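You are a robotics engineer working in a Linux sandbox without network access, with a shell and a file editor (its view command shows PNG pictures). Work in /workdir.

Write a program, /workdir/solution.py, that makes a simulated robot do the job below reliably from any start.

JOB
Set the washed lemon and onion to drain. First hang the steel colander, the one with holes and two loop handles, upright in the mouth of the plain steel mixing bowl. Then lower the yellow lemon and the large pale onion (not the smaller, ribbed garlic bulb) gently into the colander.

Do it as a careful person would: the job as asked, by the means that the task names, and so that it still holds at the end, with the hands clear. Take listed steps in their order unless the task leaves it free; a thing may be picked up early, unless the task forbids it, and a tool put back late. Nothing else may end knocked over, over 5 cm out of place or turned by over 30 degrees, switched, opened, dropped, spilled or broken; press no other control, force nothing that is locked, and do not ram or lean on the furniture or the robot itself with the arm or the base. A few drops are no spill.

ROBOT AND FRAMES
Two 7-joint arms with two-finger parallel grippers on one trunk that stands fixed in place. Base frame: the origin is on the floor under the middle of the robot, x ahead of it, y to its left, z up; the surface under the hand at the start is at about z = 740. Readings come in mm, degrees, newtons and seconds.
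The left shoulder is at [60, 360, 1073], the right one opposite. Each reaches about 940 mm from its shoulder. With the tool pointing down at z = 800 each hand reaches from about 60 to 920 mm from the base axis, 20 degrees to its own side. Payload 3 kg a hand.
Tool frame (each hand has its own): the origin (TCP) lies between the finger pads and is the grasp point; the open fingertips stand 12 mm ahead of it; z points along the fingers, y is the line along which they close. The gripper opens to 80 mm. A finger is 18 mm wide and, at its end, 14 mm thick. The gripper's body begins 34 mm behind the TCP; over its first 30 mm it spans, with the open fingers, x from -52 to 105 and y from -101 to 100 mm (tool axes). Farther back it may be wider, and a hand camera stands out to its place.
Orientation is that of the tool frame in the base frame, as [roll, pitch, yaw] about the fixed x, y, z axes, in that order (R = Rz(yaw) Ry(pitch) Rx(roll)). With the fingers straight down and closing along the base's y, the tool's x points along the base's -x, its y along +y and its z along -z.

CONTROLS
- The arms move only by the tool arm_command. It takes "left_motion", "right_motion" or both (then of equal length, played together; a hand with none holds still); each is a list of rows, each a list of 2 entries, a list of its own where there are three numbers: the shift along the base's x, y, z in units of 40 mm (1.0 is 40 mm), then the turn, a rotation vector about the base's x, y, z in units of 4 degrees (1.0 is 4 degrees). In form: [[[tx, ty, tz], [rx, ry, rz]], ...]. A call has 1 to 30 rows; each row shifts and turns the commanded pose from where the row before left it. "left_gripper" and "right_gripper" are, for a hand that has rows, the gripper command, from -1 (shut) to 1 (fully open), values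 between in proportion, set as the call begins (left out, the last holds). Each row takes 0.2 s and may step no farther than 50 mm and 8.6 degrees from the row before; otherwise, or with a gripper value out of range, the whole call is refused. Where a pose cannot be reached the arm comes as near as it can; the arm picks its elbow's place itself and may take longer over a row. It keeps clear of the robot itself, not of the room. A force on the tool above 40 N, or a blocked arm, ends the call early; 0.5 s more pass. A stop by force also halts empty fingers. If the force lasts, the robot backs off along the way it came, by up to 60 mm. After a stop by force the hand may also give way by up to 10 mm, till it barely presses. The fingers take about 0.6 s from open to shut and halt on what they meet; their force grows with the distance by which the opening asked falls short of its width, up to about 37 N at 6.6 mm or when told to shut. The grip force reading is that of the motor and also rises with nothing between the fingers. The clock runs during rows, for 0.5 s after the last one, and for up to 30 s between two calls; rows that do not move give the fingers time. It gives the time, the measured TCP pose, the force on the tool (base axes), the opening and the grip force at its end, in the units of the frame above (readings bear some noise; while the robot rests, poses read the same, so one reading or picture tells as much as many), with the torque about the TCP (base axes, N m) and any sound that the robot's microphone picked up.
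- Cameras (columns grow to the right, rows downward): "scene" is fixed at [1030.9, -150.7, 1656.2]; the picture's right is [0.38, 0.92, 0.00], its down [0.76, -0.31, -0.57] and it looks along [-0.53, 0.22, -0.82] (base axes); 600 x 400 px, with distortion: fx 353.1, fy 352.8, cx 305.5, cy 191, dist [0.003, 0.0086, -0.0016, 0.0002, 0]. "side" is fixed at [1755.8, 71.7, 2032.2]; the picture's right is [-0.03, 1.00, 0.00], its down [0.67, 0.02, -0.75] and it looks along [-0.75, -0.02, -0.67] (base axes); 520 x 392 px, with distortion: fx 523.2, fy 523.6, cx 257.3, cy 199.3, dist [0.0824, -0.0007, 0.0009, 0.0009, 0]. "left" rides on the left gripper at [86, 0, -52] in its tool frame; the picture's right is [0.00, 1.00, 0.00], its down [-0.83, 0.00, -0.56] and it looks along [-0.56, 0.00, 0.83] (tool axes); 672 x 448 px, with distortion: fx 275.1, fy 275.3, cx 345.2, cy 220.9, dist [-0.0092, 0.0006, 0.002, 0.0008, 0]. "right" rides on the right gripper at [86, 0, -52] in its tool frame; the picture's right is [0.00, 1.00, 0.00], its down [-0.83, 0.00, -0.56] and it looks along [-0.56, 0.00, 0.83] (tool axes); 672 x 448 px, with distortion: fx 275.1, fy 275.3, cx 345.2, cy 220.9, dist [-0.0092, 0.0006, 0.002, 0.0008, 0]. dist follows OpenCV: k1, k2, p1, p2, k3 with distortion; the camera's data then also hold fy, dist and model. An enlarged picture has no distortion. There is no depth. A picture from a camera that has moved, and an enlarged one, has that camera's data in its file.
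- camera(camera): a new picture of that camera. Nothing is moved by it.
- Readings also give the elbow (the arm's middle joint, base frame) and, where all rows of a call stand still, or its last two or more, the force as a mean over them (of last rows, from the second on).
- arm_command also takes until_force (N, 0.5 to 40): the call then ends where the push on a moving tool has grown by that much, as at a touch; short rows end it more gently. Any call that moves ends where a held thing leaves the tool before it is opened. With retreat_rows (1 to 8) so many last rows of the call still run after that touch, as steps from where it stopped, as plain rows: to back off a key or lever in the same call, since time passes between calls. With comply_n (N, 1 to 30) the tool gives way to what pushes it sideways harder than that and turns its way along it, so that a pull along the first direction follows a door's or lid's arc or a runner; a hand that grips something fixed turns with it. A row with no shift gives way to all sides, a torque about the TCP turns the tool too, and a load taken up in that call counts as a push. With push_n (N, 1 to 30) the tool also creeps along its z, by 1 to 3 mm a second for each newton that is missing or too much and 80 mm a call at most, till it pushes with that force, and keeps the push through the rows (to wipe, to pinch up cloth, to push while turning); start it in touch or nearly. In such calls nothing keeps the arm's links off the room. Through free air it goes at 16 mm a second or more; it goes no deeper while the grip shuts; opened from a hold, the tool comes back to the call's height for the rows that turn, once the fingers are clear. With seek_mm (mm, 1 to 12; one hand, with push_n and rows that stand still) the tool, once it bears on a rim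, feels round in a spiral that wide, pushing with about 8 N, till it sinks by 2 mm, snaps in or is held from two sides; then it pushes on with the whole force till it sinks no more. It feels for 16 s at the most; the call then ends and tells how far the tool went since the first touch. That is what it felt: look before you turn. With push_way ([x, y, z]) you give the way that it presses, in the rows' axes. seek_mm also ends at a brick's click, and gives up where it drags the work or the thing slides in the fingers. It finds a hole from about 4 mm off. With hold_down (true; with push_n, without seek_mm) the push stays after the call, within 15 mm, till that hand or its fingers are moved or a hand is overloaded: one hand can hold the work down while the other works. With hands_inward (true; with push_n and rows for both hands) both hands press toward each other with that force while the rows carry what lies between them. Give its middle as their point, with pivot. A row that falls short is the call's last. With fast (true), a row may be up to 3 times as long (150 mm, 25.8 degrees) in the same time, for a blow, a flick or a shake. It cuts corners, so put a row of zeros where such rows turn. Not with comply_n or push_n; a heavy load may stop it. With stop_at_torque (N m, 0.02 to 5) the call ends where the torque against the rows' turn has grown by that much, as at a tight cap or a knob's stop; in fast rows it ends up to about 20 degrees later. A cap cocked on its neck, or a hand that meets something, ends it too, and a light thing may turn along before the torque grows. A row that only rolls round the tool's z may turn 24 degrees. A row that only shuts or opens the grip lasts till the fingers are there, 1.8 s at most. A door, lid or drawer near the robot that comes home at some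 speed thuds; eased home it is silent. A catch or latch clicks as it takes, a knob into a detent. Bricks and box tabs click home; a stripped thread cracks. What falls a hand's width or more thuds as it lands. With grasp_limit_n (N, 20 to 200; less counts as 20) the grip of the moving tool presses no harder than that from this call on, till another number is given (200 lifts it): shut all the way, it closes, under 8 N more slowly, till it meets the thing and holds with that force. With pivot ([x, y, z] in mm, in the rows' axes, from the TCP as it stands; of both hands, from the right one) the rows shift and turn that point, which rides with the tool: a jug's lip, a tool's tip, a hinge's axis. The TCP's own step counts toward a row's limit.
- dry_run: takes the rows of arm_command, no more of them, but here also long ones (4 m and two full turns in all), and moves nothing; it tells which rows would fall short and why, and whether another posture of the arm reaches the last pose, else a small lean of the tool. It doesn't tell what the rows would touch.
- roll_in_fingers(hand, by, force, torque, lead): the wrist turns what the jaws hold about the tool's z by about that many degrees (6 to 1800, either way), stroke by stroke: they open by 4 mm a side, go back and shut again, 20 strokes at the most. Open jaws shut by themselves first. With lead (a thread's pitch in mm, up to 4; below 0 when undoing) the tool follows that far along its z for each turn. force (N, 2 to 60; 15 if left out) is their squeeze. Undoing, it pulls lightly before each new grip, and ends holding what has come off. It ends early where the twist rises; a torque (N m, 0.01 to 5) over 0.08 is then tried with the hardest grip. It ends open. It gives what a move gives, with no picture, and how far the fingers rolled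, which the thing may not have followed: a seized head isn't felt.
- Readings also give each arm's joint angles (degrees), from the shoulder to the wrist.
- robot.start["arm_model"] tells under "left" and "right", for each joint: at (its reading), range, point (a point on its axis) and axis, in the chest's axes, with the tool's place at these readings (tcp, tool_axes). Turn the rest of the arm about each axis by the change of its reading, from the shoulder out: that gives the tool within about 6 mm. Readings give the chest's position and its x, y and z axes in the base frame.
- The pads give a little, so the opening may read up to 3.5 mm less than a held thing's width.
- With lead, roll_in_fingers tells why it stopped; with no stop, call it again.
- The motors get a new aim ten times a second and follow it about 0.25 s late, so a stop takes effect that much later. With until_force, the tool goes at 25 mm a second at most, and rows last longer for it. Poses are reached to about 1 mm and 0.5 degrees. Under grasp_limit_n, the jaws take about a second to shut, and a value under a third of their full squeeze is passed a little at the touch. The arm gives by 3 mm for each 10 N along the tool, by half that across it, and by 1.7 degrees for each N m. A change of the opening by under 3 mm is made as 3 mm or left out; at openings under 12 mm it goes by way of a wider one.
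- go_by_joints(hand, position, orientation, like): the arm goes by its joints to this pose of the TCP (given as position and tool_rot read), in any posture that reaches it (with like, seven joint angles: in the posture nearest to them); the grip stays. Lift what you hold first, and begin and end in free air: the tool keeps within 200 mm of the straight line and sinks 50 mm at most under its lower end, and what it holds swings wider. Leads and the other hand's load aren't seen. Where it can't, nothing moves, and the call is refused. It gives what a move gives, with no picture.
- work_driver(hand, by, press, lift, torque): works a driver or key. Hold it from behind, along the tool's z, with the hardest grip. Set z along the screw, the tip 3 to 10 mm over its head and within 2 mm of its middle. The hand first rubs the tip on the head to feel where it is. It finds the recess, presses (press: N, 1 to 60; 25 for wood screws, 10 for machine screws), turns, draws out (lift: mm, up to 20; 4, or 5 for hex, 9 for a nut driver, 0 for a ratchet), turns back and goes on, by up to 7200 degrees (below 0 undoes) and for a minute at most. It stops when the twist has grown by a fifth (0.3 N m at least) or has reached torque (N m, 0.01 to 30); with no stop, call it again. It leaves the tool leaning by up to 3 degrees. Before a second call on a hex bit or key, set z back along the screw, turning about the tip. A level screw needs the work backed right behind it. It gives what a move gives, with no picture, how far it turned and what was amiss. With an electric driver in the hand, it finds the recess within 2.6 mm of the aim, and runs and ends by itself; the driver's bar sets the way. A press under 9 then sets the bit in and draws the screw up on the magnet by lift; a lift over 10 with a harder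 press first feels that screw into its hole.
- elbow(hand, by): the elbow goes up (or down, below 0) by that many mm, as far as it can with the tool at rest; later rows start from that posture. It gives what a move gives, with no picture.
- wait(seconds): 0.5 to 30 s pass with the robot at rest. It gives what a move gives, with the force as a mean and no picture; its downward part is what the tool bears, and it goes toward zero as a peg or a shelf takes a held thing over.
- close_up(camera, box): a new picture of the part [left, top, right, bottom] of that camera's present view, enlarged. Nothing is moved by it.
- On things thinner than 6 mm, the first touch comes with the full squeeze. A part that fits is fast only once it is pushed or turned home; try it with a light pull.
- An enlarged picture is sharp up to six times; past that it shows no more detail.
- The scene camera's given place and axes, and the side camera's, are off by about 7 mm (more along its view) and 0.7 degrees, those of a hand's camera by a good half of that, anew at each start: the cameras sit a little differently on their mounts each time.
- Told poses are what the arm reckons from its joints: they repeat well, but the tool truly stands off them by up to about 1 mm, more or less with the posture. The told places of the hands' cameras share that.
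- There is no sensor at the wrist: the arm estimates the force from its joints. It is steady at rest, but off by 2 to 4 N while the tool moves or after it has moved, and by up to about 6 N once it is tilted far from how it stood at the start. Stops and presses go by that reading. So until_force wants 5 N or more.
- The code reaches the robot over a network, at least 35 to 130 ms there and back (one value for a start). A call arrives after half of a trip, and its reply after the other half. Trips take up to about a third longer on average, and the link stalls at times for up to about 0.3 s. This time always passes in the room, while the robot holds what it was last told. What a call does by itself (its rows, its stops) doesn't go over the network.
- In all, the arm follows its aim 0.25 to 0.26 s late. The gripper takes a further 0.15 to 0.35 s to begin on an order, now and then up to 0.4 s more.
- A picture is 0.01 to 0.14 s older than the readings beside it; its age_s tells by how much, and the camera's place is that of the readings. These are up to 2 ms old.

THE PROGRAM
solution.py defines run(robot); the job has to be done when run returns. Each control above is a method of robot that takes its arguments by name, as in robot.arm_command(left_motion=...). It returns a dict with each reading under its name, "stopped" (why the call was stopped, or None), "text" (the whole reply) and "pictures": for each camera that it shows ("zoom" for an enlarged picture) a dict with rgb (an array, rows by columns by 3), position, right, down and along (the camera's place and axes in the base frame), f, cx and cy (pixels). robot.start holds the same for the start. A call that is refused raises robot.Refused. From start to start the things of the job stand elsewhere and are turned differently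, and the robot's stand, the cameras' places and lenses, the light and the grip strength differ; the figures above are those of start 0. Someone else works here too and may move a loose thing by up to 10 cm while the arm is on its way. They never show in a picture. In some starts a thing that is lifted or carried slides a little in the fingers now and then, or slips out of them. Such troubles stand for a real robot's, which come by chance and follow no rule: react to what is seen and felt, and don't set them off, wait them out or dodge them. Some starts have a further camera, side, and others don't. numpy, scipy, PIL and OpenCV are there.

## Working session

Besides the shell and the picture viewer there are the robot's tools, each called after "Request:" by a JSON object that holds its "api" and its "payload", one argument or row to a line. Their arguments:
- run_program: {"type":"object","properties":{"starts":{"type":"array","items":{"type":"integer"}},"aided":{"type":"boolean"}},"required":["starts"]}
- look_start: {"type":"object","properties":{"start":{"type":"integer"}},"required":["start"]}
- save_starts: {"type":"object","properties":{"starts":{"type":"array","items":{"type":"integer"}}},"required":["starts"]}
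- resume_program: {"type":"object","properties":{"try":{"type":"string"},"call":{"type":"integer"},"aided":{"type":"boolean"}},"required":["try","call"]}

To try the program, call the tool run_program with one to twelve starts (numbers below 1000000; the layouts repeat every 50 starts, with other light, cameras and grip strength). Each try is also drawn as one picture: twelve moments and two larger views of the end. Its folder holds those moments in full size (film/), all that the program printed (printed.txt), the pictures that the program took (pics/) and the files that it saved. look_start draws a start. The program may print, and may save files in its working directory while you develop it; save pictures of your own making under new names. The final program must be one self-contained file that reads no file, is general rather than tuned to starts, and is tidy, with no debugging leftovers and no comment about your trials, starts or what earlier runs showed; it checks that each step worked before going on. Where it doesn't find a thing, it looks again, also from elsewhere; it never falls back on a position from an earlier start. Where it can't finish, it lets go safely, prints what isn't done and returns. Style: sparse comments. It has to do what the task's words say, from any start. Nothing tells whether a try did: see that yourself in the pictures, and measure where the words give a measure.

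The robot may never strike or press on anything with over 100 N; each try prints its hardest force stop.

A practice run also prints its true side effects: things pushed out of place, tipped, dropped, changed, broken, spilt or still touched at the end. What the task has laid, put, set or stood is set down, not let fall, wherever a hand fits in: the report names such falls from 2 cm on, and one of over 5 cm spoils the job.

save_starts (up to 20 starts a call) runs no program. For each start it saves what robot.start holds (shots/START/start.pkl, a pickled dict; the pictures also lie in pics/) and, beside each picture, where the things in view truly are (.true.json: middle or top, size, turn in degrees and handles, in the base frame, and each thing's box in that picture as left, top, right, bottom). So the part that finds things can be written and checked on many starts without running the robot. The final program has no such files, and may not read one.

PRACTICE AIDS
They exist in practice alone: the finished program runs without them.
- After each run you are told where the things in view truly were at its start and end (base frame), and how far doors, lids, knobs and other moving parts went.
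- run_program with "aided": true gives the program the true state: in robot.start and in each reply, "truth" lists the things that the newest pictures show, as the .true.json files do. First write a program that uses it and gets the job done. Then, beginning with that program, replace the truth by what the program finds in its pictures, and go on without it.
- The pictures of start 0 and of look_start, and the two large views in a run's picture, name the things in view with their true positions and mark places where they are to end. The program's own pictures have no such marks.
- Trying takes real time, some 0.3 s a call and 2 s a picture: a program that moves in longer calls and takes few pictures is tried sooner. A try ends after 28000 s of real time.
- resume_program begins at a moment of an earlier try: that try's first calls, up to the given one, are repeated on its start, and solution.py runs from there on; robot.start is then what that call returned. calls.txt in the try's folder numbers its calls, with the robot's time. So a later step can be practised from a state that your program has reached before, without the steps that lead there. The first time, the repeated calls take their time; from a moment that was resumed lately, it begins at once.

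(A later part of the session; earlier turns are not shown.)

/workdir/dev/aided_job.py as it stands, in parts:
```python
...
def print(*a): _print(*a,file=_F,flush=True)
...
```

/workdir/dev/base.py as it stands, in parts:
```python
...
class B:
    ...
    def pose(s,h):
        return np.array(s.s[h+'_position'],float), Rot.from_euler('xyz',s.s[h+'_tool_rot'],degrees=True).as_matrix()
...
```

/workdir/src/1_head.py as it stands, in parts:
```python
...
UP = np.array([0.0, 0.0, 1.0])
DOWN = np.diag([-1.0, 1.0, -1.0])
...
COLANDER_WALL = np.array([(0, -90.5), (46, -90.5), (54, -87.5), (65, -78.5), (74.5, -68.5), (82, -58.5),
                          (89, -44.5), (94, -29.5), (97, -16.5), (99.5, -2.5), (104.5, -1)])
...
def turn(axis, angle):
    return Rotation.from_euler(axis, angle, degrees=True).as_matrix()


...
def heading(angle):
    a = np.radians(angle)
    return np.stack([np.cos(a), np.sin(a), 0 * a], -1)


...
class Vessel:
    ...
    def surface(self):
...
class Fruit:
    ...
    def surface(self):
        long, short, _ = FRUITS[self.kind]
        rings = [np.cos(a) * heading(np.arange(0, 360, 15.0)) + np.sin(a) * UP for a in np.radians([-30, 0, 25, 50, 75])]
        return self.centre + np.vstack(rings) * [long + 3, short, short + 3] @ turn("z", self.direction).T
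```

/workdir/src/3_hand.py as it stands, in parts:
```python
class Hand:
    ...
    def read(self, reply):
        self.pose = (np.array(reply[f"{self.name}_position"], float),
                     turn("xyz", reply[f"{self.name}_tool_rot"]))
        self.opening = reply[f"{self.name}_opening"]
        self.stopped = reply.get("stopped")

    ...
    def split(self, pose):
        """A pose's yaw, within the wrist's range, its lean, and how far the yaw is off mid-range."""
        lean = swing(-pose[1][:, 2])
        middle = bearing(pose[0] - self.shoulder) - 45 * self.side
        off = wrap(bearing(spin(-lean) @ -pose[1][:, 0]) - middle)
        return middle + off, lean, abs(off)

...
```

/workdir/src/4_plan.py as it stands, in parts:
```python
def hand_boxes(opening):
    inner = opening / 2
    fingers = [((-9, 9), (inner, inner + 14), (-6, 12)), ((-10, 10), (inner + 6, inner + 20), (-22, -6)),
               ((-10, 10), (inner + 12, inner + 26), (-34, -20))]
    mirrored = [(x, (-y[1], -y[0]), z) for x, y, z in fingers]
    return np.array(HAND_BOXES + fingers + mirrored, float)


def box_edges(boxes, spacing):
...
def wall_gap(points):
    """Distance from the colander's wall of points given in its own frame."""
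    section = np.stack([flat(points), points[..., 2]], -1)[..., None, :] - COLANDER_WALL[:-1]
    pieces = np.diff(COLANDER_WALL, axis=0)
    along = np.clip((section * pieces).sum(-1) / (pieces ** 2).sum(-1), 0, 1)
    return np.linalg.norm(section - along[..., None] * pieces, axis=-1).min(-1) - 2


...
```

```bash
cd /workdir; for s in 8 15 21 22; do grep -E "oniontouch|onionopen|lemonleft" runs/010_start$s/dev.txt | cut -c1-200 | sed 's/\.0,/,/g; s/\.0\]/]/g; s/ F \[[^]]*\]//'; done; cat > dev/rel3.py <<'E'
exec(open('src/1_head.py').read()); exec(open('src/3_hand.py').read()); exec(open('src/4_plan.py').read())
from scipy.optimize import differential_evolution as de
np.set_printoptions(precision=1,suppress=True)
COLANDER_WALL[:,1][:3]-=2
def gaps(pose,opening,points):
    boxes=hand_boxes(opening); boxes[:,2,0]=np.minimum(boxes[:,2,0],-40)
    local=((points-pose[0])@pose[1])[:,None]
    b=np.maximum(boxes[...,0]-local,local-boxes[...,1])
    return (np.linalg.norm(np.maximum(b,0),axis=2)+np.minimum(b.max(2),0)).min(1)
H=box_edges(hand_boxes(80),5)
for le,ld in ((34,90),(34,70),(28,70),(20,70),(0,0)):
  lem=Fruit('lemon',np.array([-le,0,-62.]),ld); lp=lem.surface()
  for d in (2,6):
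    m=2
    def ev(x):
        e,h,ang,psi,roll,pitch=x
        R=turn('z',ang+psi)@turn('x',roll)@turn('y',pitch)@DOWN
        F=e*heading(ang)+h*UP
        cl=min(wall_gap(F)-35.5,np.linalg.norm(lp-F,axis=1).min()-35.5)
        c=wall_gap((H-[0,0,d])@R.T+F).min(); c2=gaps((F-d*R[:,2],R),80,lp).min()
        return h+54,cl,c,c2
    def f(x):
        a,cl,c,c2=ev(x); return a+10*max(0,-cl)+10*max(0,m-c)+10*max(0,m-c2)
    r=de(f,[(15,55),(-60,-20),(-70,70),(170,370),(0,25),(-10,25)],seed=0,maxiter=70,popsize=12,polish=False)
    print(le,ld,d,r.x,np.array(ev(r.x)))
E
time python3 dev/rel3.py
```

```text
lemonleft right 93.0 [ 517.8 -365.8  950.4] open 62.0 [('lem', [504, -362, 800], 144, 23), ('col', [528, -342, 808], 80, 3)]
oniontouch right 129.0 [ 541.9 -293.1  828.5] open 71.8 [('oni', [541, -296, 828], -161, 38), ('col', [528, -342, 808], 80, 1), ('ste', [528, -342, 795], 80.
onionopen right 131.1 [ 542.  -292.9  828.5] open 80.0 [('oni', [544, -333, 807], 172, 90), ('col', [528, -342, 808], 80, 2)]
lemonleft right 83.3 [ 514.9 -118.5  950.1] open 62.2 [('lem', [508, -128, 799], -96, 25), ('col', [540, -120, 808], -179, 3)]
oniontouch right 113.8 [ 575.5 -130.6  865.3] open 72.1 [('oni', [582, -131, 866], 18, 37), ('col', [534, -120, 808], 178, 3), ('ste', [533, -120, 795], 0,
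onionopen right 115.8 [ 575.5 -130.5  865.5] open 79.9 [('oni', [575, -125, 865], 12, 23), ('col', [534, -120, 808], 178, 3)]
lemonleft right 91.3 [ 460.1 -189.9  950.8] open 63.0 [('lem', [461, -197, 799], 0, 26), ('col', [467, -165, 808], 62, 3)]
oniontouch right 127.0 [ 479.3 -116.5  831.8] open 71.7 [('oni', [478, -119, 831], -124, 38), ('col', [467, -165, 808], 62, 1), ('ste', [467, -165, 795], -72.
onionopen right 129.0 [ 480.2 -115.9  831.6] open 80.0 [('oni', [484, -136, 812], -146, 55), ('col', [467, -165, 808], 62, 1)]
lemonleft right 84.6 [ 446.8 -140.8  950.4] open 64.4 [('lem', [435, -144, 798], 101, 26), ('col', [472, -142, 808], 0, 3)]
oniontouch right 120.3 [ 522.3 -141.8  832.1] open 72.4 [('oni', [519, -142, 831], -138, 38), ('col', [472, -142, 808], 0, 2), ('ste', [472, -142, 795], -109.0
onionopen right 122.2 [ 522.3 -141.7  832.1] open 79.9 [('oni', [494, -140, 811], -117, 72), ('col', [472, -142, 808], 0, 1)]
34 90 2 [ 31.2 -50.5 -29.5 237.7  15.8  12.4] [3.5 0.1 2.  3.1]
34 90 6 [ 32.3 -54.2 -29.6 237.7  15.6  12.8] [-0.2  0.1  2.   3.1]
34 70 2 [ 31.5 -50.3 -35.4 236.1  15.5  13.4] [3.7 0.3 2.  3.6]
34 70 6 [ 32.6 -54.2 -34.2 236.9  15.6  12.7] [-0.2  0.4  2.   2.3]
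28 70 2 [ 34.4 -45.6 -16.9 224.7  13.7  18.2] [8.4 0.2 2.1 2.4]
28 70 6 [ 36.  -50.7 -25.2 227.5  15.6  18.4] [3.3 0.4 2.  2.4]
20 70 2 [ 39.9 -36.7 -17.9 334.9   4.7  -9. ] [17.3  0.1  2.1 14.7]
20 70 6 [ 40.8 -40.3 -17.7 207.1   5.3  12.1] [13.7 -0.   2.1 18.6]
0 0 2 [ 55.  -26.8 -66.5 359.    3.   -3.4] [27.2  0.   2.4 30.3]
0 0 6 [ 55.  -26.8 -69.9 359.1   4.9  -6.1] [27.2  0.   2.2 33.2]
real	0m46.747s
user	0m46.731s
sys	0m0.057s
```

```bash
cd /workdir && ls -la . src dev runs && cat src/1_head.py src/3_hand.py
```

```text
.:
total 60
drwxr-xr-x  9 agent agent  4096 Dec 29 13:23 .
drwxr-xr-x 22 root  root   4096 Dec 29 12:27 ..
drwxr-xr-x  2 agent agent  4096 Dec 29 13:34 dev
drwxr-xr-x  2 agent agent  4096 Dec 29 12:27 pics
drwxr-xr-x 19 agent agent  4096 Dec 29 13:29 runs
drwxr-xr-x 32 agent agent  4096 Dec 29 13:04 shots
-rw-r--r--  1 agent agent 21933 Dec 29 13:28 solution.py
drwxr-xr-x  2 agent agent  4096 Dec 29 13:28 src
drwxr-xr-x  3 agent agent  4096 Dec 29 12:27 start0
drwxr-xr-x  2 agent agent  4096 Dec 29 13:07 view

dev:
total 44
drwxr-xr-x 2 agent agent 4096 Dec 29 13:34 .
drwxr-xr-x 9 agent agent 4096 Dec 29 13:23 ..
-rw-r--r-- 1 agent agent 6155 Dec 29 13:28 aided_job.py
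-rw-r--r-- 1 agent agent 2579 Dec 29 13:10 base.py
-rw-r--r-- 1 agent agent  605 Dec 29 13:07 mont.py
-rw-r--r-- 1 agent agent 1068 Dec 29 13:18 prof.py
-rw-r--r-- 1 agent agent 1738 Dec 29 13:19 rel.py
-rw-r--r-- 1 agent agent 1672 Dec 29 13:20 rel2.py
-rw-r--r-- 1 agent agent 1262 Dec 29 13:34 rel3.py
-rw-r--r-- 1 agent agent  828 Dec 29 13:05 tab.py

runs:
total 76
drwxr-xr-x 19 agent agent 4096 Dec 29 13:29 .
drwxr-xr-x  9 agent agent 4096 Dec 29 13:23 ..
drwxr-xr-x  4 agent agent 4096 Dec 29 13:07 003_start0
drwxr-xr-x  4 agent agent 4096 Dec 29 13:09 004_start0
drwxr-xr-x  4 agent agent 4096 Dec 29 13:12 005_start0
drwxr-xr-x  4 agent agent 4096 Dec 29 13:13 006_start0
drwxr-xr-x  4 agent agent 4096 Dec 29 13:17 007_start8
drwxr-xr-x  4 agent agent 4096 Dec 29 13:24 008_start1
drwxr-xr-x  4 agent agent 4096 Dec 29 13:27 009_start1
drwxr-xr-x  4 agent agent 4096 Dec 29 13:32 010_start10
drwxr-xr-x  4 agent agent 4096 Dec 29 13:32 010_start13
drwxr-xr-x  4 agent agent 4096 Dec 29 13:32 010_start15
drwxr-xr-x  4 agent agent 4096 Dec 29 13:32 010_start2
drwxr-xr-x  4 agent agent 4096 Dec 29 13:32 010_start21
drwxr-xr-x  4 agent agent 4096 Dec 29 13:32 010_start22
drwxr-xr-x  4 agent agent 4096 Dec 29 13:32 010_start26
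drwxr-xr-x  4 agent agent 4096 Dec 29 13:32 010_start4
drwxr-xr-x  4 agent agent 4096 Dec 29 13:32 010_start6
drwxr-xr-x  4 agent agent 4096 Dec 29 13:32 010_start8

src:
total 28
drwxr-xr-x 2 agent agent 4096 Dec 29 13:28 .
drwxr-xr-x 9 agent agent 4096 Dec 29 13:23 ..
-rw-r--r-- 1 agent agent 4077 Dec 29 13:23 1_head.py
-rw-r--r-- 1 agent agent 4810 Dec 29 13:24 3_hand.py
-rw-r--r-- 1 agent agent 6891 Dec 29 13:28 4_plan.py
"""Hang the colander in the mixing bowl, then lower the lemon and the onion into it.

Lengths are in mm and angles in degrees, in the base frame unless said otherwise.
"""
from dataclasses import dataclass
from itertools import product

import cv2
import numpy as np
from scipy.optimize import least_squares
from scipy.spatial.transform import Rotation

TABLE = 740.0
UP = np.array([0.0, 0.0, 1.0])
DOWN = np.diag([-1.0, 1.0, -1.0])

# Rims: inner radius, outer radius, height over the foot.
RIMS = {"colander": (100.5, 106.5, 111.5), "bowl": (107.5, 113.5, 109.5)}
# Walls: (radius, height over the rim).
COLANDER_WALL = np.array([(0, -90.5), (46, -90.5), (54, -87.5), (65, -78.5), (74.5, -68.5), (82, -58.5),
                          (89, -44.5), (94, -29.5), (97, -16.5), (99.5, -2.5), (104.5, -1)])
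BOWL_WALL = np.array([(80, -80), (95, -60), (104, -40), (109, -20), (114.5, 0)])
HANDLE = np.array([(104, -30), (116, -29), (127, -26), (132, -19), (132, -6),
                   (132, 6), (132, 19), (127, 26), (116, 29), (104, 30)])
WALL_SLOPE = 12.0
SEATED_RISE = 8.5
# Fruit: half length, half width, height of the middle when lying.
FRUITS = {"lemon": (39.0, 28.7, 28.5), "onion": (37.0, 36.5, 34.0)}

# The hand behind its fingers as boxes in the tool frame: x, y and z ranges.
HAND_BOXES = [((-19, 19), (-95, 95), (-44, -34)), ((-20, 20), (-102, 102), (-111, -43)),
              ((-27, 27), (-50, 50), (-111, -50)), ((-52, -27), (-16, 16), (-88, -48)),
              ((72, 106), (-13, 13), (-80, -46))]
WRIST_BOX = ((-46, 46), (-46, 46), (-260, -105))
WRIST_REACH = 716.0


class Unfinished(Exception):
    """A step can't be done."""


def unit(v):
    return v / np.linalg.norm(v, axis=-1, keepdims=True)


def turn(axis, angle):
    return Rotation.from_euler(axis, angle, degrees=True).as_matrix()


def spin(vector):
    return Rotation.from_rotvec(vector, degrees=True).as_matrix()


def spin_of(matrix):
    return Rotation.from_matrix(matrix).as_rotvec(degrees=True)


def heading(angle):
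    a = np.radians(angle)
    return np.stack([np.cos(a), np.sin(a), 0 * a], -1)


def bearing(v):
    return np.degrees(np.arctan2(v[1], v[0]))


def wrap(angle, period=360.0):
    return (angle + period / 2) % period - period / 2


def flat(v):
    return np.hypot(v[..., 0], v[..., 1])


def swing(axis):
    """The shortest rotation vector that takes the vertical to this axis."""
    about = np.cross(UP, axis)
    sine = np.linalg.norm(about)
    return about / max(sine, 1e-9) * np.degrees(np.arctan2(sine, axis[2]))


@dataclass
class Vessel:
    """The colander or the bowl, by the middle and the axis of its rim."""
    kind: str
    centre: np.ndarray
    axis: np.ndarray
    score: float = 0.0
    handles: float | None = None

    @property
    def frame(self):
        return spin(swing(self.axis))

    @property
    def tilt(self):
        return np.linalg.norm(swing(self.axis))

    def ring(self, radius, angles, height=0.0):
        return self.centre + (radius * heading(angles) + height * UP) @ self.frame.T

    def handle_points(self, handles):
        loop = np.c_[HANDLE, np.full(len(HANDLE), -2.0)]
        return self.centre + np.vstack([loop, loop * [-1, -1, 1]]) @ (self.frame @ turn("z", handles)).T

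    def surface(self):
        angles = np.arange(0, 360, 4.0)
        wall = BOWL_WALL if self.kind == "bowl" else COLANDER_WALL[4:] + (2, 1)
        points = [self.ring(radius, angles, height) for radius, height in wall]
        if self.kind == "colander":
            points.append(self.ring(134, angles) if self.handles is None else self.handle_points(self.handles))
        return np.vstack(points)


@dataclass
class Fruit:
    kind: str
    centre: np.ndarray
    direction: float = 0.0
    oblong: float = 1.0
    score: float = 0.0

    def surface(self):
        long, short, _ = FRUITS[self.kind]
        rings = [np.cos(a) * heading(np.arange(0, 360, 15.0)) + np.sin(a) * UP for a in np.radians([-30, 0, 25, 50, 75])]
        return self.centre + np.vstack(rings) * [long + 3, short, short + 3] @ turn("z", self.direction).T
class Hand:
    """One arm with its gripper and camera. A pose is (position, rotation matrix) of the TCP."""

    def __init__(self, robot, name):
        self.robot, self.name = robot, name
        self.side = 1 if name == "left" else -1
        start = robot.start
        joint = np.array(start["arm_model"][name]["point"][1])
        self.shoulder = np.array(start["chest position"]) + joint @ np.array(start["chest axes"])
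        self.camera_shift = np.zeros(3)
        self.read(start)
        self.aim = self.pose

    def read(self, reply):
        self.pose = (np.array(reply[f"{self.name}_position"], float),
                     turn("xyz", reply[f"{self.name}_tool_rot"]))
        self.opening = reply[f"{self.name}_opening"]
        self.stopped = reply.get("stopped")

    def look(self):
        return View(self.robot.camera(camera=self.name)["pictures"][self.name], self.camera_shift, self.opening)

    def split(self, pose):
        """A pose's yaw, within the wrist's range, its lean, and how far the yaw is off mid-range."""
        lean = swing(-pose[1][:, 2])
        middle = bearing(pose[0] - self.shoulder) - 45 * self.side
        off = wrap(bearing(spin(-lean) @ -pose[1][:, 0]) - middle)
        return middle + off, lean, abs(off)

    def wrist(self, pose):
        along = pose[1][:, 2]
        flange = pose[0] - 207 * along
        back = self.shoulder - flange
        return flange + 88 * unit(back - (back @ along) * along)

    def stretch(self, pose):
        return np.linalg.norm(self.wrist(pose) - self.shoulder)

    def may_reach(self, pose):
        return self.stretch(pose) < WRIST_REACH and self.split(pose)[2] < 140

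    def rows(self, poses, step, step_angle, ease):
        rows, last = [], self.aim
        for goal in poses:
            begin = last
            (yaw0, lean0, _), (yaw1, lean1, _) = self.split(begin), self.split(goal)
            size = max(np.linalg.norm(goal[0] - begin[0]) / step,
                       (abs(yaw1 - yaw0) + np.linalg.norm(lean1 - lean0)) / step_angle)
            paces = np.ones(max(1, int(np.ceil(size))))
            if ease and size > 1:
                paces = np.r_[0.4, paces, 0.4]
            for s in np.cumsum(paces) / paces.sum():
                pose = (begin[0] + s * (goal[0] - begin[0]),
                        spin(lean0 + s * (lean1 - lean0)) @ turn("z", yaw0 + s * (yaw1 - yaw0)) @ DOWN)
                rows.append([((pose[0] - last[0]) / 40).tolist(), (spin_of(pose[1] @ last[1].T) / 4).tolist()])
                last = pose
        return rows

    def reaches(self, *poses):
        try:
            reply = self.robot.dry_run(**{f"{self.name}_motion": self.rows(poses, 400, 45, False)})
        except self.robot.Refused:
            return False
        return "fall short" not in reply["text"]

    def is_at(self, pose):
        return (np.linalg.norm(self.pose[0] - pose[0]) < 3
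                and np.linalg.norm(spin_of(self.pose[1] @ pose[1].T)) < 2.5)

    def move(self, *poses, step=35.0, guard=None, opening=None):
        """Go through the poses; tells whether the last was reached without a stop."""
        options = {"until_force": guard} if guard else {}
        if opening is not None:
            options[f"{self.name}_gripper"] = min(opening, 80) / 40 - 1
        for _ in range(2):
            rows = self.rows(poses, step, 7.5, guard is None)
            for first in range(0, len(rows), 30):
                self.read(self.robot.arm_command(**{f"{self.name}_motion": rows[first:first + 30]}, **options))
                if self.stopped:
                    self.aim = self.pose
                    return False
            if self.is_at(poses[-1]):
                self.aim = poses[-1]
                return True
            self.aim, poses = self.pose, poses[-1:]
        return False

    def grip(self, opening, **options):
        self.read(self.robot.arm_command(**{f"{self.name}_motion": [[[0, 0, 0], [0, 0, 0]]] * 5,
                                            f"{self.name}_gripper": min(opening, 80) / 40 - 1}, **options))

    def rise(self, height):
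        if self.aim[0][2] < height - 1:
            self.move(at_height(self.aim, height), step=25)


def backed(pose, distance):
    return pose[0] - distance * pose[1][:, 2], pose[1]


def raised(pose, distance):
    return pose[0] + distance * UP, pose[1]


def at_height(pose, height):
    return raised(pose, max(0.0, height - pose[0][2]))


def camera_pose(target, azimuth, distance, height):
    """The pose whose camera sees target, clear of the fingers, looking along azimuth."""
    pitch = np.degrees(np.arctan2(distance, height)) + 8 - 34
    rotation = turn("z", azimuth) @ turn("y", -pitch) @ DOWN
    return target - distance * heading(azimuth) + height * UP - rotation @ [86, 0, -52], rotation
```

```bash
cd /workdir && cat src/4_plan.py dev/aided_job.py dev/mont.py
```

```text
def hand_boxes(opening):
    inner = opening / 2
    fingers = [((-9, 9), (inner, inner + 14), (-6, 12)), ((-10, 10), (inner + 6, inner + 20), (-22, -6)),
               ((-10, 10), (inner + 12, inner + 26), (-34, -20))]
    mirrored = [(x, (-y[1], -y[0]), z) for x, y, z in fingers]
    return np.array(HAND_BOXES + fingers + mirrored, float)


def box_edges(boxes, spacing):
    points = []
    for box in boxes:
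        ticks = [np.linspace(low, high, int(np.ceil((high - low) / spacing)) + 1) for low, high in box]
        grid = np.stack(np.meshgrid(*ticks), -1).reshape(-1, 3)
        points.append(grid[((grid == box[:, 0]) | (grid == box[:, 1])).sum(1) >= 2])
    return np.vstack(points)


def hand_gaps(hand, pose, opening, points):
    """Each point's distance from the hand on its way in along its z, and from the forearm."""
    boxes = np.vstack([hand_boxes(opening), [WRIST_BOX]])
    boxes[:, 2, 0] = -260
    local = ((points - pose[0]) @ pose[1])[:, None]
    beyond = np.maximum(boxes[..., 0] - local, local - boxes[..., 1])
    gaps = (np.linalg.norm(np.maximum(beyond, 0), axis=2) + np.minimum(beyond.max(2), 0)).min(1)
    wrist = hand.wrist(pose)
    forearm = unit(hand.shoulder + 150 * UP - wrist)
    nearest = wrist + np.clip((points - wrist) @ forearm, 0, 300)[:, None] * forearm
    return np.minimum(gaps, np.linalg.norm(points - nearest, axis=1) - 68)


def lowest(pose, opening):
    corners = np.array([corner for box in hand_boxes(opening) for corner in product(*box)])
    return pose[0][2] + (corners @ pose[1][2]).min()


def near(points, centre, radius):
    return np.vstack([points[flat(points - centre) < radius], centre + 2000 * UP])


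def pinch_pose(colander, angle, flip):
    """The fingers along the colander's wall at this angle, with the flange behind the pads."""
    local = turn("z", angle) @ turn("y", WALL_SLOPE) @ turn("z", 90 * flip) @ DOWN
    return colander.ring(98.0, np.float64(angle), -11.5), colander.frame @ local


def plan_pinches(hand, colander, solid):
    plans = []
    for angle, flip in product(range(0, 360, 10), (1, -1)):
        off_side = abs(wrap(angle - colander.handles - 90, 180))
        pose = pinch_pose(colander, angle, flip)
        if off_side > 50 or not hand.may_reach(pose) or lowest(pose, 36) < TABLE + 8:
            continue
        gap = hand_gaps(hand, pose, 36, solid).min()
        if gap > 1:
            facing = abs(wrap(angle - bearing(hand.shoulder - colander.centre)))
            cost = (off_side / 2 + facing / 4 + hand.split(pose)[2] / 8 + max(0, 30 - gap)
                    - (pose[0][2] - colander.centre[2]))
            plans.append((cost, pose))
    return [pose for _, pose in sorted(plans, key=lambda plan: plan[0])]


def plan_grasps(hand, fruit, solid, clutter):
    """Grasps of a fruit, the best first, as (pose, opening)."""
    solid, clutter = near(solid, fruit.centre, 380)[::2], near(clutter, fruit.centre, 170)
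    lemon = fruit.kind == "lemon"
    plans = []
    for yaw, pitch, roll in product(range(0, 360, 10), (-15, 0, 12, 22, 30, 38), (0, -8, 8, -15, 15, -21, 21)):
        askew = abs(wrap(yaw - fruit.direction, 180))
        if lemon and askew > 52:
            continue
        rotation = turn("z", yaw) @ turn("y", pitch) @ turn("x", roll) @ DOWN
        lean = np.linalg.norm(swing(-rotation[:, 2]))
        if lemon:
            opening, depth = min(80, 74 + askew / 5), 1.0 + lean / 15
            cost = askew ** 2 / 40 + abs(pitch) / 4 + abs(roll) / 2
        else:
            opening, depth = 80, max(ONION_DEPTH, 46 * np.cos(np.radians(lean)) - 34)
            cost = 3 * depth + abs(pitch) / 8 + abs(roll) / 2 + (fruit.oblong - 1) * askew
        pose = (fruit.centre - depth * rotation[:, 2], rotation)
        if not hand.may_reach(pose):
            continue
        headroom = lowest(pose, opening) - TABLE
        if headroom < 2.5:
            continue
        gap = hand_gaps(hand, pose, opening, solid).min()
        if gap < 2:
            continue
        cost += max(0, 15 - gap) ** 2 / 4 + max(0, 8 - headroom) + hand.split(pose)[2] / 12
        cost += max(0, hand.stretch(pose) - WRIST_REACH + 14)
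        cost += 2 * np.sqrt(np.clip(10 - hand_gaps(hand, pose, opening, clutter), 0, 20).sum())
        plans.append((cost, pose, opening))
    return [plan[1:] for plan in sorted(plans, key=lambda plan: plan[0])]


def wall_gap(points):
    """Distance from the colander's wall of points given in its own frame."""
    section = np.stack([flat(points), points[..., 2]], -1)[..., None, :] - COLANDER_WALL[:-1]
    pieces = np.diff(COLANDER_WALL, axis=0)
    along = np.clip((section * pieces).sum(-1) / (pieces ** 2).sum(-1), 0, 1)
    return np.linalg.norm(section - along[..., None] * pieces, axis=-1).min(-1) - 2


def plan_releases(hand, colander, kind, held, opening, other):
    """Poses that bring a held fruit lowest into the colander, the best first.

    The hand is as wide as the colander. Either it leans so that one end dips in while the
    other passes over the rim, or it stays upright and sets the fruit against the wall.
    held is the fruit's middle in the tool frame; other is a fruit already inside, or None.
    """
    long, short, _ = FRUITS[kind]
    outline = box_edges(hand_boxes(opening), 5) - held
    heights = np.arange(10, -66, -1.0)
    ways = [(offset, yaw, 0, 0) for offset in (46, 50) for yaw in (0, 180)]
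    ways += [(offset, sign * 252, sign * roll, pitch) for sign in (1, -1)
             for offset, roll, pitch in ((34, 17.5, 9), (31, 16, 8), (28, 14, 6), (24, 12, 5))]
    plans = []
    for offset, yaw, roll, pitch in ways:
        local = turn("z", yaw) @ turn("x", roll) @ turn("y", pitch) @ DOWN
        middles = np.outer(heights, UP) + [offset, 0, 0]
        ends = middles[:, None] + np.outer([1, -1], local[:, 0]) * (long - short)
        free = (wall_gap(ends).min(1) > short - 1) & (wall_gap(middles[:, None] + outline @ local.T).min(1) > 4)
        middle = middles[max(0, np.argmin(free) - 1)]
        for angle in range(0, 360, 15):
            frame = colander.frame @ turn("z", angle)
            place, rotation = colander.centre + frame @ middle, frame @ local
            pose = (place - rotation @ held, rotation)
            if not hand.may_reach(pose):
                continue
            cost = middle[2] + hand.split(pose)[2] / 30 + abs(hand.split(pose)[0] - hand.split(hand.aim)[0]) / 60
            if colander.handles is not None:
                cost += abs(wrap(angle - colander.handles, 180)) / 20
            if other is not None:
                points = other.surface()
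                cost += max(0, short + 10 - np.linalg.norm(points - place, axis=1).min())
                cost += 3 * max(0, 5 - hand_gaps(hand, pose, opening, points).min())
            plans.append((cost, pose))
    return [pose for _, pose in sorted(plans, key=lambda plan: plan[0])]
import pickle, json, time
np.set_printoptions(precision=1,suppress=True,linewidth=200)
ONION_DEPTH=4.0
_F=open('dev.txt','w')
_print=print
def print(*a): _print(*a,file=_F,flush=True)
class View:
    def __init__(s,pic,*a): s.pic=pic
class Spy:
    def __init__(s,robot):
        s.r=robot; s.start=robot.start; s.Refused=robot.Refused; s.T={}; s.log=[]; s.tag='start'; s.last={}; s.take(robot.start)
    def take(s,o):
        s.last.update({k:v for k,v in o.items() if k not in('pictures','truth','text')})
        for t in o.get('truth',[]): s.T[t['name']]=t
        for c,p in o.get('pictures',{}).items():
            s.log.append(dict(tag=s.tag,cam=c,pic=p,read=dict(s.last),truth=o.get('truth')))
    def __getattr__(s,n):
        def f(**k):
            o=getattr(s.r,n)(**k); s.take(o)
            if n=='arm_command':
                h='left' if 'left_motion' in k else 'right'
                if o['stopped']: print('  STOP',o['clock'],h,o[h+'_position'],o['stopped'][:150])
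                extra={a:b for a,b in o.items() if 'sound' in a or 'heard' in a}
                if extra: print('  SOUND',extra)
            return o
        return f
def tv(r,kind):
    t=r.T['colander' if kind=='colander' else 'steel mixing bowl']
    return Vessel(kind,np.array(t['centre'])+[0,0,55.3 if kind=='colander' else 54.5],UP.copy(),1,t['yaw'] if kind=='colander' else None)
def tf(r,kind):
    t=r.T[kind]
    return Fruit(kind,np.array(t['centre'])-[0,0,5 if kind=='onion' else 0],t['yaw'],1.0)
def run(robot):
    r=Spy(robot)
    try: job(r)
    finally: pickle.dump(r.log,open('log.pkl','wb'))
def job(r):
    L,Rh=Hand(r,'left'),Hand(r,'right')
    def see(h,tag,*names):
        r.tag=tag; h.look()
        print(tag,h.name,r.last['clock'],h.pose[0],'open',h.opening,'F',r.last[h.name+'_force'],[(n[:3],r.T[n]['centre'],r.T[n]['yaw'],r.T[n]['tilt']) for n in names])
    for h,y in((L,230),(Rh,-220)):
        h.move(camera_pose(np.array([480,y,TABLE]),0,-20,520)); see(h,'survey')
    Rh.move(camera_pose(np.array([760,-190,TABLE]),0,130,450)); see(Rh,'survey2')
    bowl=tv(r,'bowl'); col=tv(r,'colander')
    Rh.move(camera_pose(bowl.centre+[0,0,40],100,420,320)); see(Rh,'watch')
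    for k in range(5):
        col=tv(r,'colander'); bowl=tv(r,'bowl')
        g=next(p for p in plan_pinches(L,col,bowl.surface()) if L.reaches(backed(p,130),p))
        ok=True
        for d in (130,36,0):
            ok=L.move(backed(g,d),opening=36,**({'guard':6,'step':5} if d==0 else {}))
            see(L,f'colapp{d}','colander')
            if not ok or np.linalg.norm(tv(r,'colander').centre-col.centre)>3: ok=False; break
        if ok: break
        L.move(backed(g,130))
    L.grip(0); see(L,'pinched','colander')
    L.move(raised(g,25),step=8); see(L,'collift','colander')
    L.move(raised(g,135),step=20); see(L,'colup','colander')
    rel=(g[0]-col.centre)
    see(Rh,'watchup','steel mixing bowl'); bowl=tv(r,'bowl')
    want=bearing(L.shoulder-bowl.centre); a=wrap(want-bearing(rel)); a=a-np.clip(a,-45,45)
    for da in (0,-20,20,-40,40):
        Z=turn('z',a+da); put=(bowl.centre+SEATED_RISE*UP+Z@rel,Z@g[1])
        if L.reaches(raised(put,128),put): break
    L.move(raised(put,128),step=25); see(Rh,'watchover','colander','steel mixing bowl'); see(L,'over')
    b2=tv(r,'bowl'); put=(put[0]+b2.centre-bowl.centre,put[1])
    L.move(raised(put,128)); L.move(raised(put,45),step=15); see(Rh,'watchlow','colander','steel mixing bowl')
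    L.move(raised(put,8),guard=5,step=2); see(Rh,'watchtouch','colander','steel mixing bowl'); print('   touch at',L.pose[0][2]-put[0][2])
    L.grip(26); see(Rh,'watchopen','colander','steel mixing bowl')
    L.move(backed(L.aim,50),step=12); L.rise(1000); see(L,'hung','colander','steel mixing bowl'); see(Rh,'hung')
    bowl=tv(r,'bowl')
    L.move(camera_pose(bowl.centre,-100,420,350),opening=80); see(L,'hungwatch')
    Rh.move(camera_pose(bowl.centre,0,120,330)); see(Rh,'hungtop')
    other=None
    for kind in ('lemon','onion'):
      for attempt in range(5):
        col=tv(r,'colander'); bowl=tv(r,'bowl'); f=tf(r,kind)
        solid=np.vstack([col.surface(),bowl.surface()]+([tf(r,'onion').surface()] if kind=='lemon' else []))
        t=time.process_time(); plans=plan_grasps(Rh,f,solid,np.zeros((0,3))); print('plans',len(plans),time.process_time()-t)
        g,w=next(p for p in plans if Rh.reaches(at_height(backed(p[0],120),930),backed(p[0],120),p[0]))
        print('   grasp',Rh.split(g),w,'dir',f.direction,'stretch',Rh.stretch(g))
        Rh.rise(930); Rh.move(at_height(backed(g,120),930),opening=w)
        for d in (120,55,0):
            ok=Rh.move(backed(g,d),**({'guard':6,'step':5} if d==0 else {}))
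            see(Rh,f'{kind}app{d}',kind)
            if np.linalg.norm(tf(r,kind).centre-f.centre)>6: ok=None; break
        if ok is None: Rh.move(backed(g,120)); continue
        print('   depth',(f.centre-Rh.pose[0])@Rh.pose[1])
        Rh.grip(0); see(Rh,kind+'shut',kind); w=Rh.opening
        held=(tf(r,kind).centre-Rh.pose[0])@Rh.pose[1]
        ok=Rh.move(backed(g,40),step=12) and Rh.move(at_height(backed(g,40),930),step=20); see(Rh,kind+'up',kind)
        if Rh.opening<40: print('LOST'); Rh.grip(80); Rh.rise(1000); see(Rh,'lost',kind); continue
        see(L,kind+'watch','colander'); col=tv(r,'colander')
        w=min(80,w+9)
        put=next(p for p in plan_releases(Rh,col,kind,held,w,other) if Rh.reaches(at_height(p,935),p))
        Rh.move(at_height(put,935),step=25); see(L,kind+'watchover','colander',kind); see(Rh,kind+'over')
        if Rh.opening<40: print('LOST'); Rh.grip(80); Rh.rise(1000); see(Rh,'lost',kind); continue
        Rh.move(raised(put,40),step=12)
        Rh.move(raised(put,-10),guard=5,step=2); see(Rh,kind+'touch',kind,'colander','steel mixing bowl'); print('   touch at',Rh.pose[0][2]-put[0][2])
        Rh.grip(w); see(Rh,kind+'open',kind,'colander')
        Rh.move(backed(Rh.aim,25),step=8); Rh.rise(950); see(Rh,kind+'left',kind,'colander')
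        Rh.move(camera_pose(bowl.centre,0,100,300),opening=80); see(Rh,kind+'in','lemon','onion','colander','steel mixing bowl'); see(L,kind+'in')
        other=tf(r,kind)
        break
import sys,cv2,numpy as np
out=sys.argv[1]; nc=int(sys.argv[2]); w=int(sys.argv[3]); fs=sys.argv[4:]
ims=[]
for f in fs:
    im=cv2.imread(f); h=int(w*2/3)
    s=min(w/im.shape[1],h/im.shape[0]); im=cv2.resize(im,None,fx=s,fy=s,interpolation=cv2.INTER_AREA if s<1 else cv2.INTER_CUBIC)
    c=np.zeros((h,w,3),np.uint8); c[:min(h,im.shape[0]),:min(w,im.shape[1])]=im[:h,:w]
    cv2.putText(c,'/'.join(f.split('/')[-2:])[-40:],(5,15),0,0.45,(0,255,255),1); ims.append(c)
while len(ims)%nc: ims.append(np.zeros_like(ims[0]))
cv2.imwrite(out,np.vstack([np.hstack(ims[i:i+nc]) for i in range(0,len(ims),nc)]))
```

```bash
cd /workdir && cat > dev/data.py <<'EOF'
import pickle,glob,json,numpy as np,cv2
def logs(pattern='runs/0*/log.pkl'):
    for f in sorted(glob.glob(pattern)):
        yield f.split('/')[1],pickle.load(open(f,'rb'))
def save(name,ims,nc,labels=None):
    h=max(i.shape[0] for i in ims); w=max(i.shape[1] for i in ims); out=[]
    for k,i in enumerate(ims):
        if i.ndim==2: i=np.dstack([i]*3)
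        c=np.zeros((h,w,3),np.uint8); c[:i.shape[0],:i.shape[1]]=np.clip(i,0,255)
        if labels: cv2.putText(c,str(labels[k]),(4,14),0,0.45,(255,0,255),1)
        out.append(c)
    while len(out)%nc: out.append(np.zeros_like(out[0]))
    cv2.imwrite('view/'+name+'.png',np.vstack([np.hstack(out[i:i+nc]) for i in range(0,len(out),nc)])[...,::-1])
EOF
cat > /tmp/a.py <<'EOF'
import sys; sys.path.insert(0,'dev')
from data import *
L=pickle.load(open('runs/010_start4/log.pkl','rb'))
print([(e['tag'],e['cam']) for e in L])
sel=[e for e in L if e['tag'] in('survey','survey2','watch','colapp130','colapp36','colapp0','watchover','over')][:9]
save('a',[e['pic']['rgb'] for e in sel],3,[e['tag'] for e in sel])
print(sel[0]['truth'])
EOF
python3 /tmp/a.py
```

```text
[('start', 'scene'), ('start', 'right'), ('start', 'left'), ('start', 'side'), ('survey', 'left'), ('survey', 'right'), ('survey2', 'right'), ('watch', 'right'), ('colapp130', 'left'), ('colapp36', 'left'), ('colapp0', 'left'), ('pinched', 'left'), ('collift', 'left'), ('colup', 'left'), ('watchup', 'right'), ('watchover', 'right'), ('over', 'left'), ('watchlow', 'right'), ('watchtouch', 'right'), ('watchopen', 'right'), ('hung', 'left'), ('hung', 'right'), ('hungwatch', 'left'), ('hungtop', 'right'), ('lemonapp120', 'right'), ('lemonapp55', 'right'), ('lemonapp0', 'right'), ('lemonshut', 'right'), ('lemonup', 'right'), ('lemonwatch', 'left'), ('lemonwatchover', 'left'), ('lemonover', 'right'), ('lemontouch', 'right'), ('lemonopen', 'right'), ('lemonleft', 'right'), ('lemonin', 'right'), ('lemonin', 'left'), ('onionapp120', 'right'), ('onionapp55', 'right'), ('onionapp0', 'right'), ('onionshut', 'right'), ('onionup', 'right'), ('onionwatch', 'left'), ('onionwatchover', 'left'), ('onionover', 'right'), ('oniontouch',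 'right'), ('onionopen', 'right'), ('onionleft', 'right'), ('onionin', 'right'), ('onionin', 'left')]
[{'name': 'colander', 'centre': [520.0, 200.0, 796.0], 'size': [270.0, 213.0, 113.0], 'yaw': 90.0, 'tilt': 0, 'foot_top_z': [740.0, 852.0], 'handles': [[520.0, 332.0, 849.0], [520.0, 68.0, 849.0]]}, {'name': 'mixing bowl', 'top': [504.0, -224.0, 744.0], 'size': [78.0, 78.0], 'yaw': -99.0}, {'name': 'lemon', 'centre': [860.0, -184.0, 768.0], 'size': [84.0, 58.0, 57.0], 'yaw': 62.0, 'tilt': 0, 'foot_top_z': [740.0, 797.0]}, {'name': 'onion', 'centre': [711.0, -179.0, 779.0], 'size': [74.0, 74.0, 78.0], 'yaw': -111.0, 'tilt': 0, 'foot_top_z': [740.0, 818.0]}, {'name': 'steel mixing bowl', 'centre': [504.0, -224.0, 795.0], 'size': [229.0, 225.0, 110.0], 'yaw': -99.0, 'tilt': 0, 'foot_top_z': [740.0, 850.0]}, {'name': 'tomato', 'centre': [682.0, -424.0, 788.0], 'corners': [[696.0, -394.0, 789.0], [653.0, -410.0, 786.0], [666.0, -452.0, 792.0], [711.0, -439.0, 788.0]], 'top_z': 814.0}, {'name': 'mushroom', 'centre': [787.0, -434.0, 782.0], 'size': [50.0, 50.0, 44.0], 'yaw': 37.0, 'tilt': 49, 'foot_top_z': [745.0, 818.0]}, {'name': 'wooden spoon', 'centre': [790.0, -326.0, 747.0], 'size': [269.0, 43.0, 14.0], 'yaw': 0.0, 'tilt': 0, 'foot_top_z': [740.0, 754.0], 'handles': [[736.0, -326.0, 746.0]]}, {'name': 'tomato', 'centre': [688.0, -520.0, 788.0], 'corners': [[701.0, -490.0, 784.0], [658.0, -507.0, 788.0], [675.0, -550.0, 787.0], [719.0, -532.0, 790.0]], 'top_z': 815.0}, {'name': 'cherry tomato', 'centre': [800.0, -470.0, 776.0], 'size': [30.0, 30.0, 27.0], 'yaw': 30.0, 'tilt': 0, 'foot_top_z': [762.0, 789.0]}, {'name': 'wooden board', 'centre': [790.0, -475.0, 751.0], 'size': [300.0, 210.0, 22.0], 'yaw': 0.0, 'tilt': 0, 'foot_top_z': [740.0, 762.0]}]
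```

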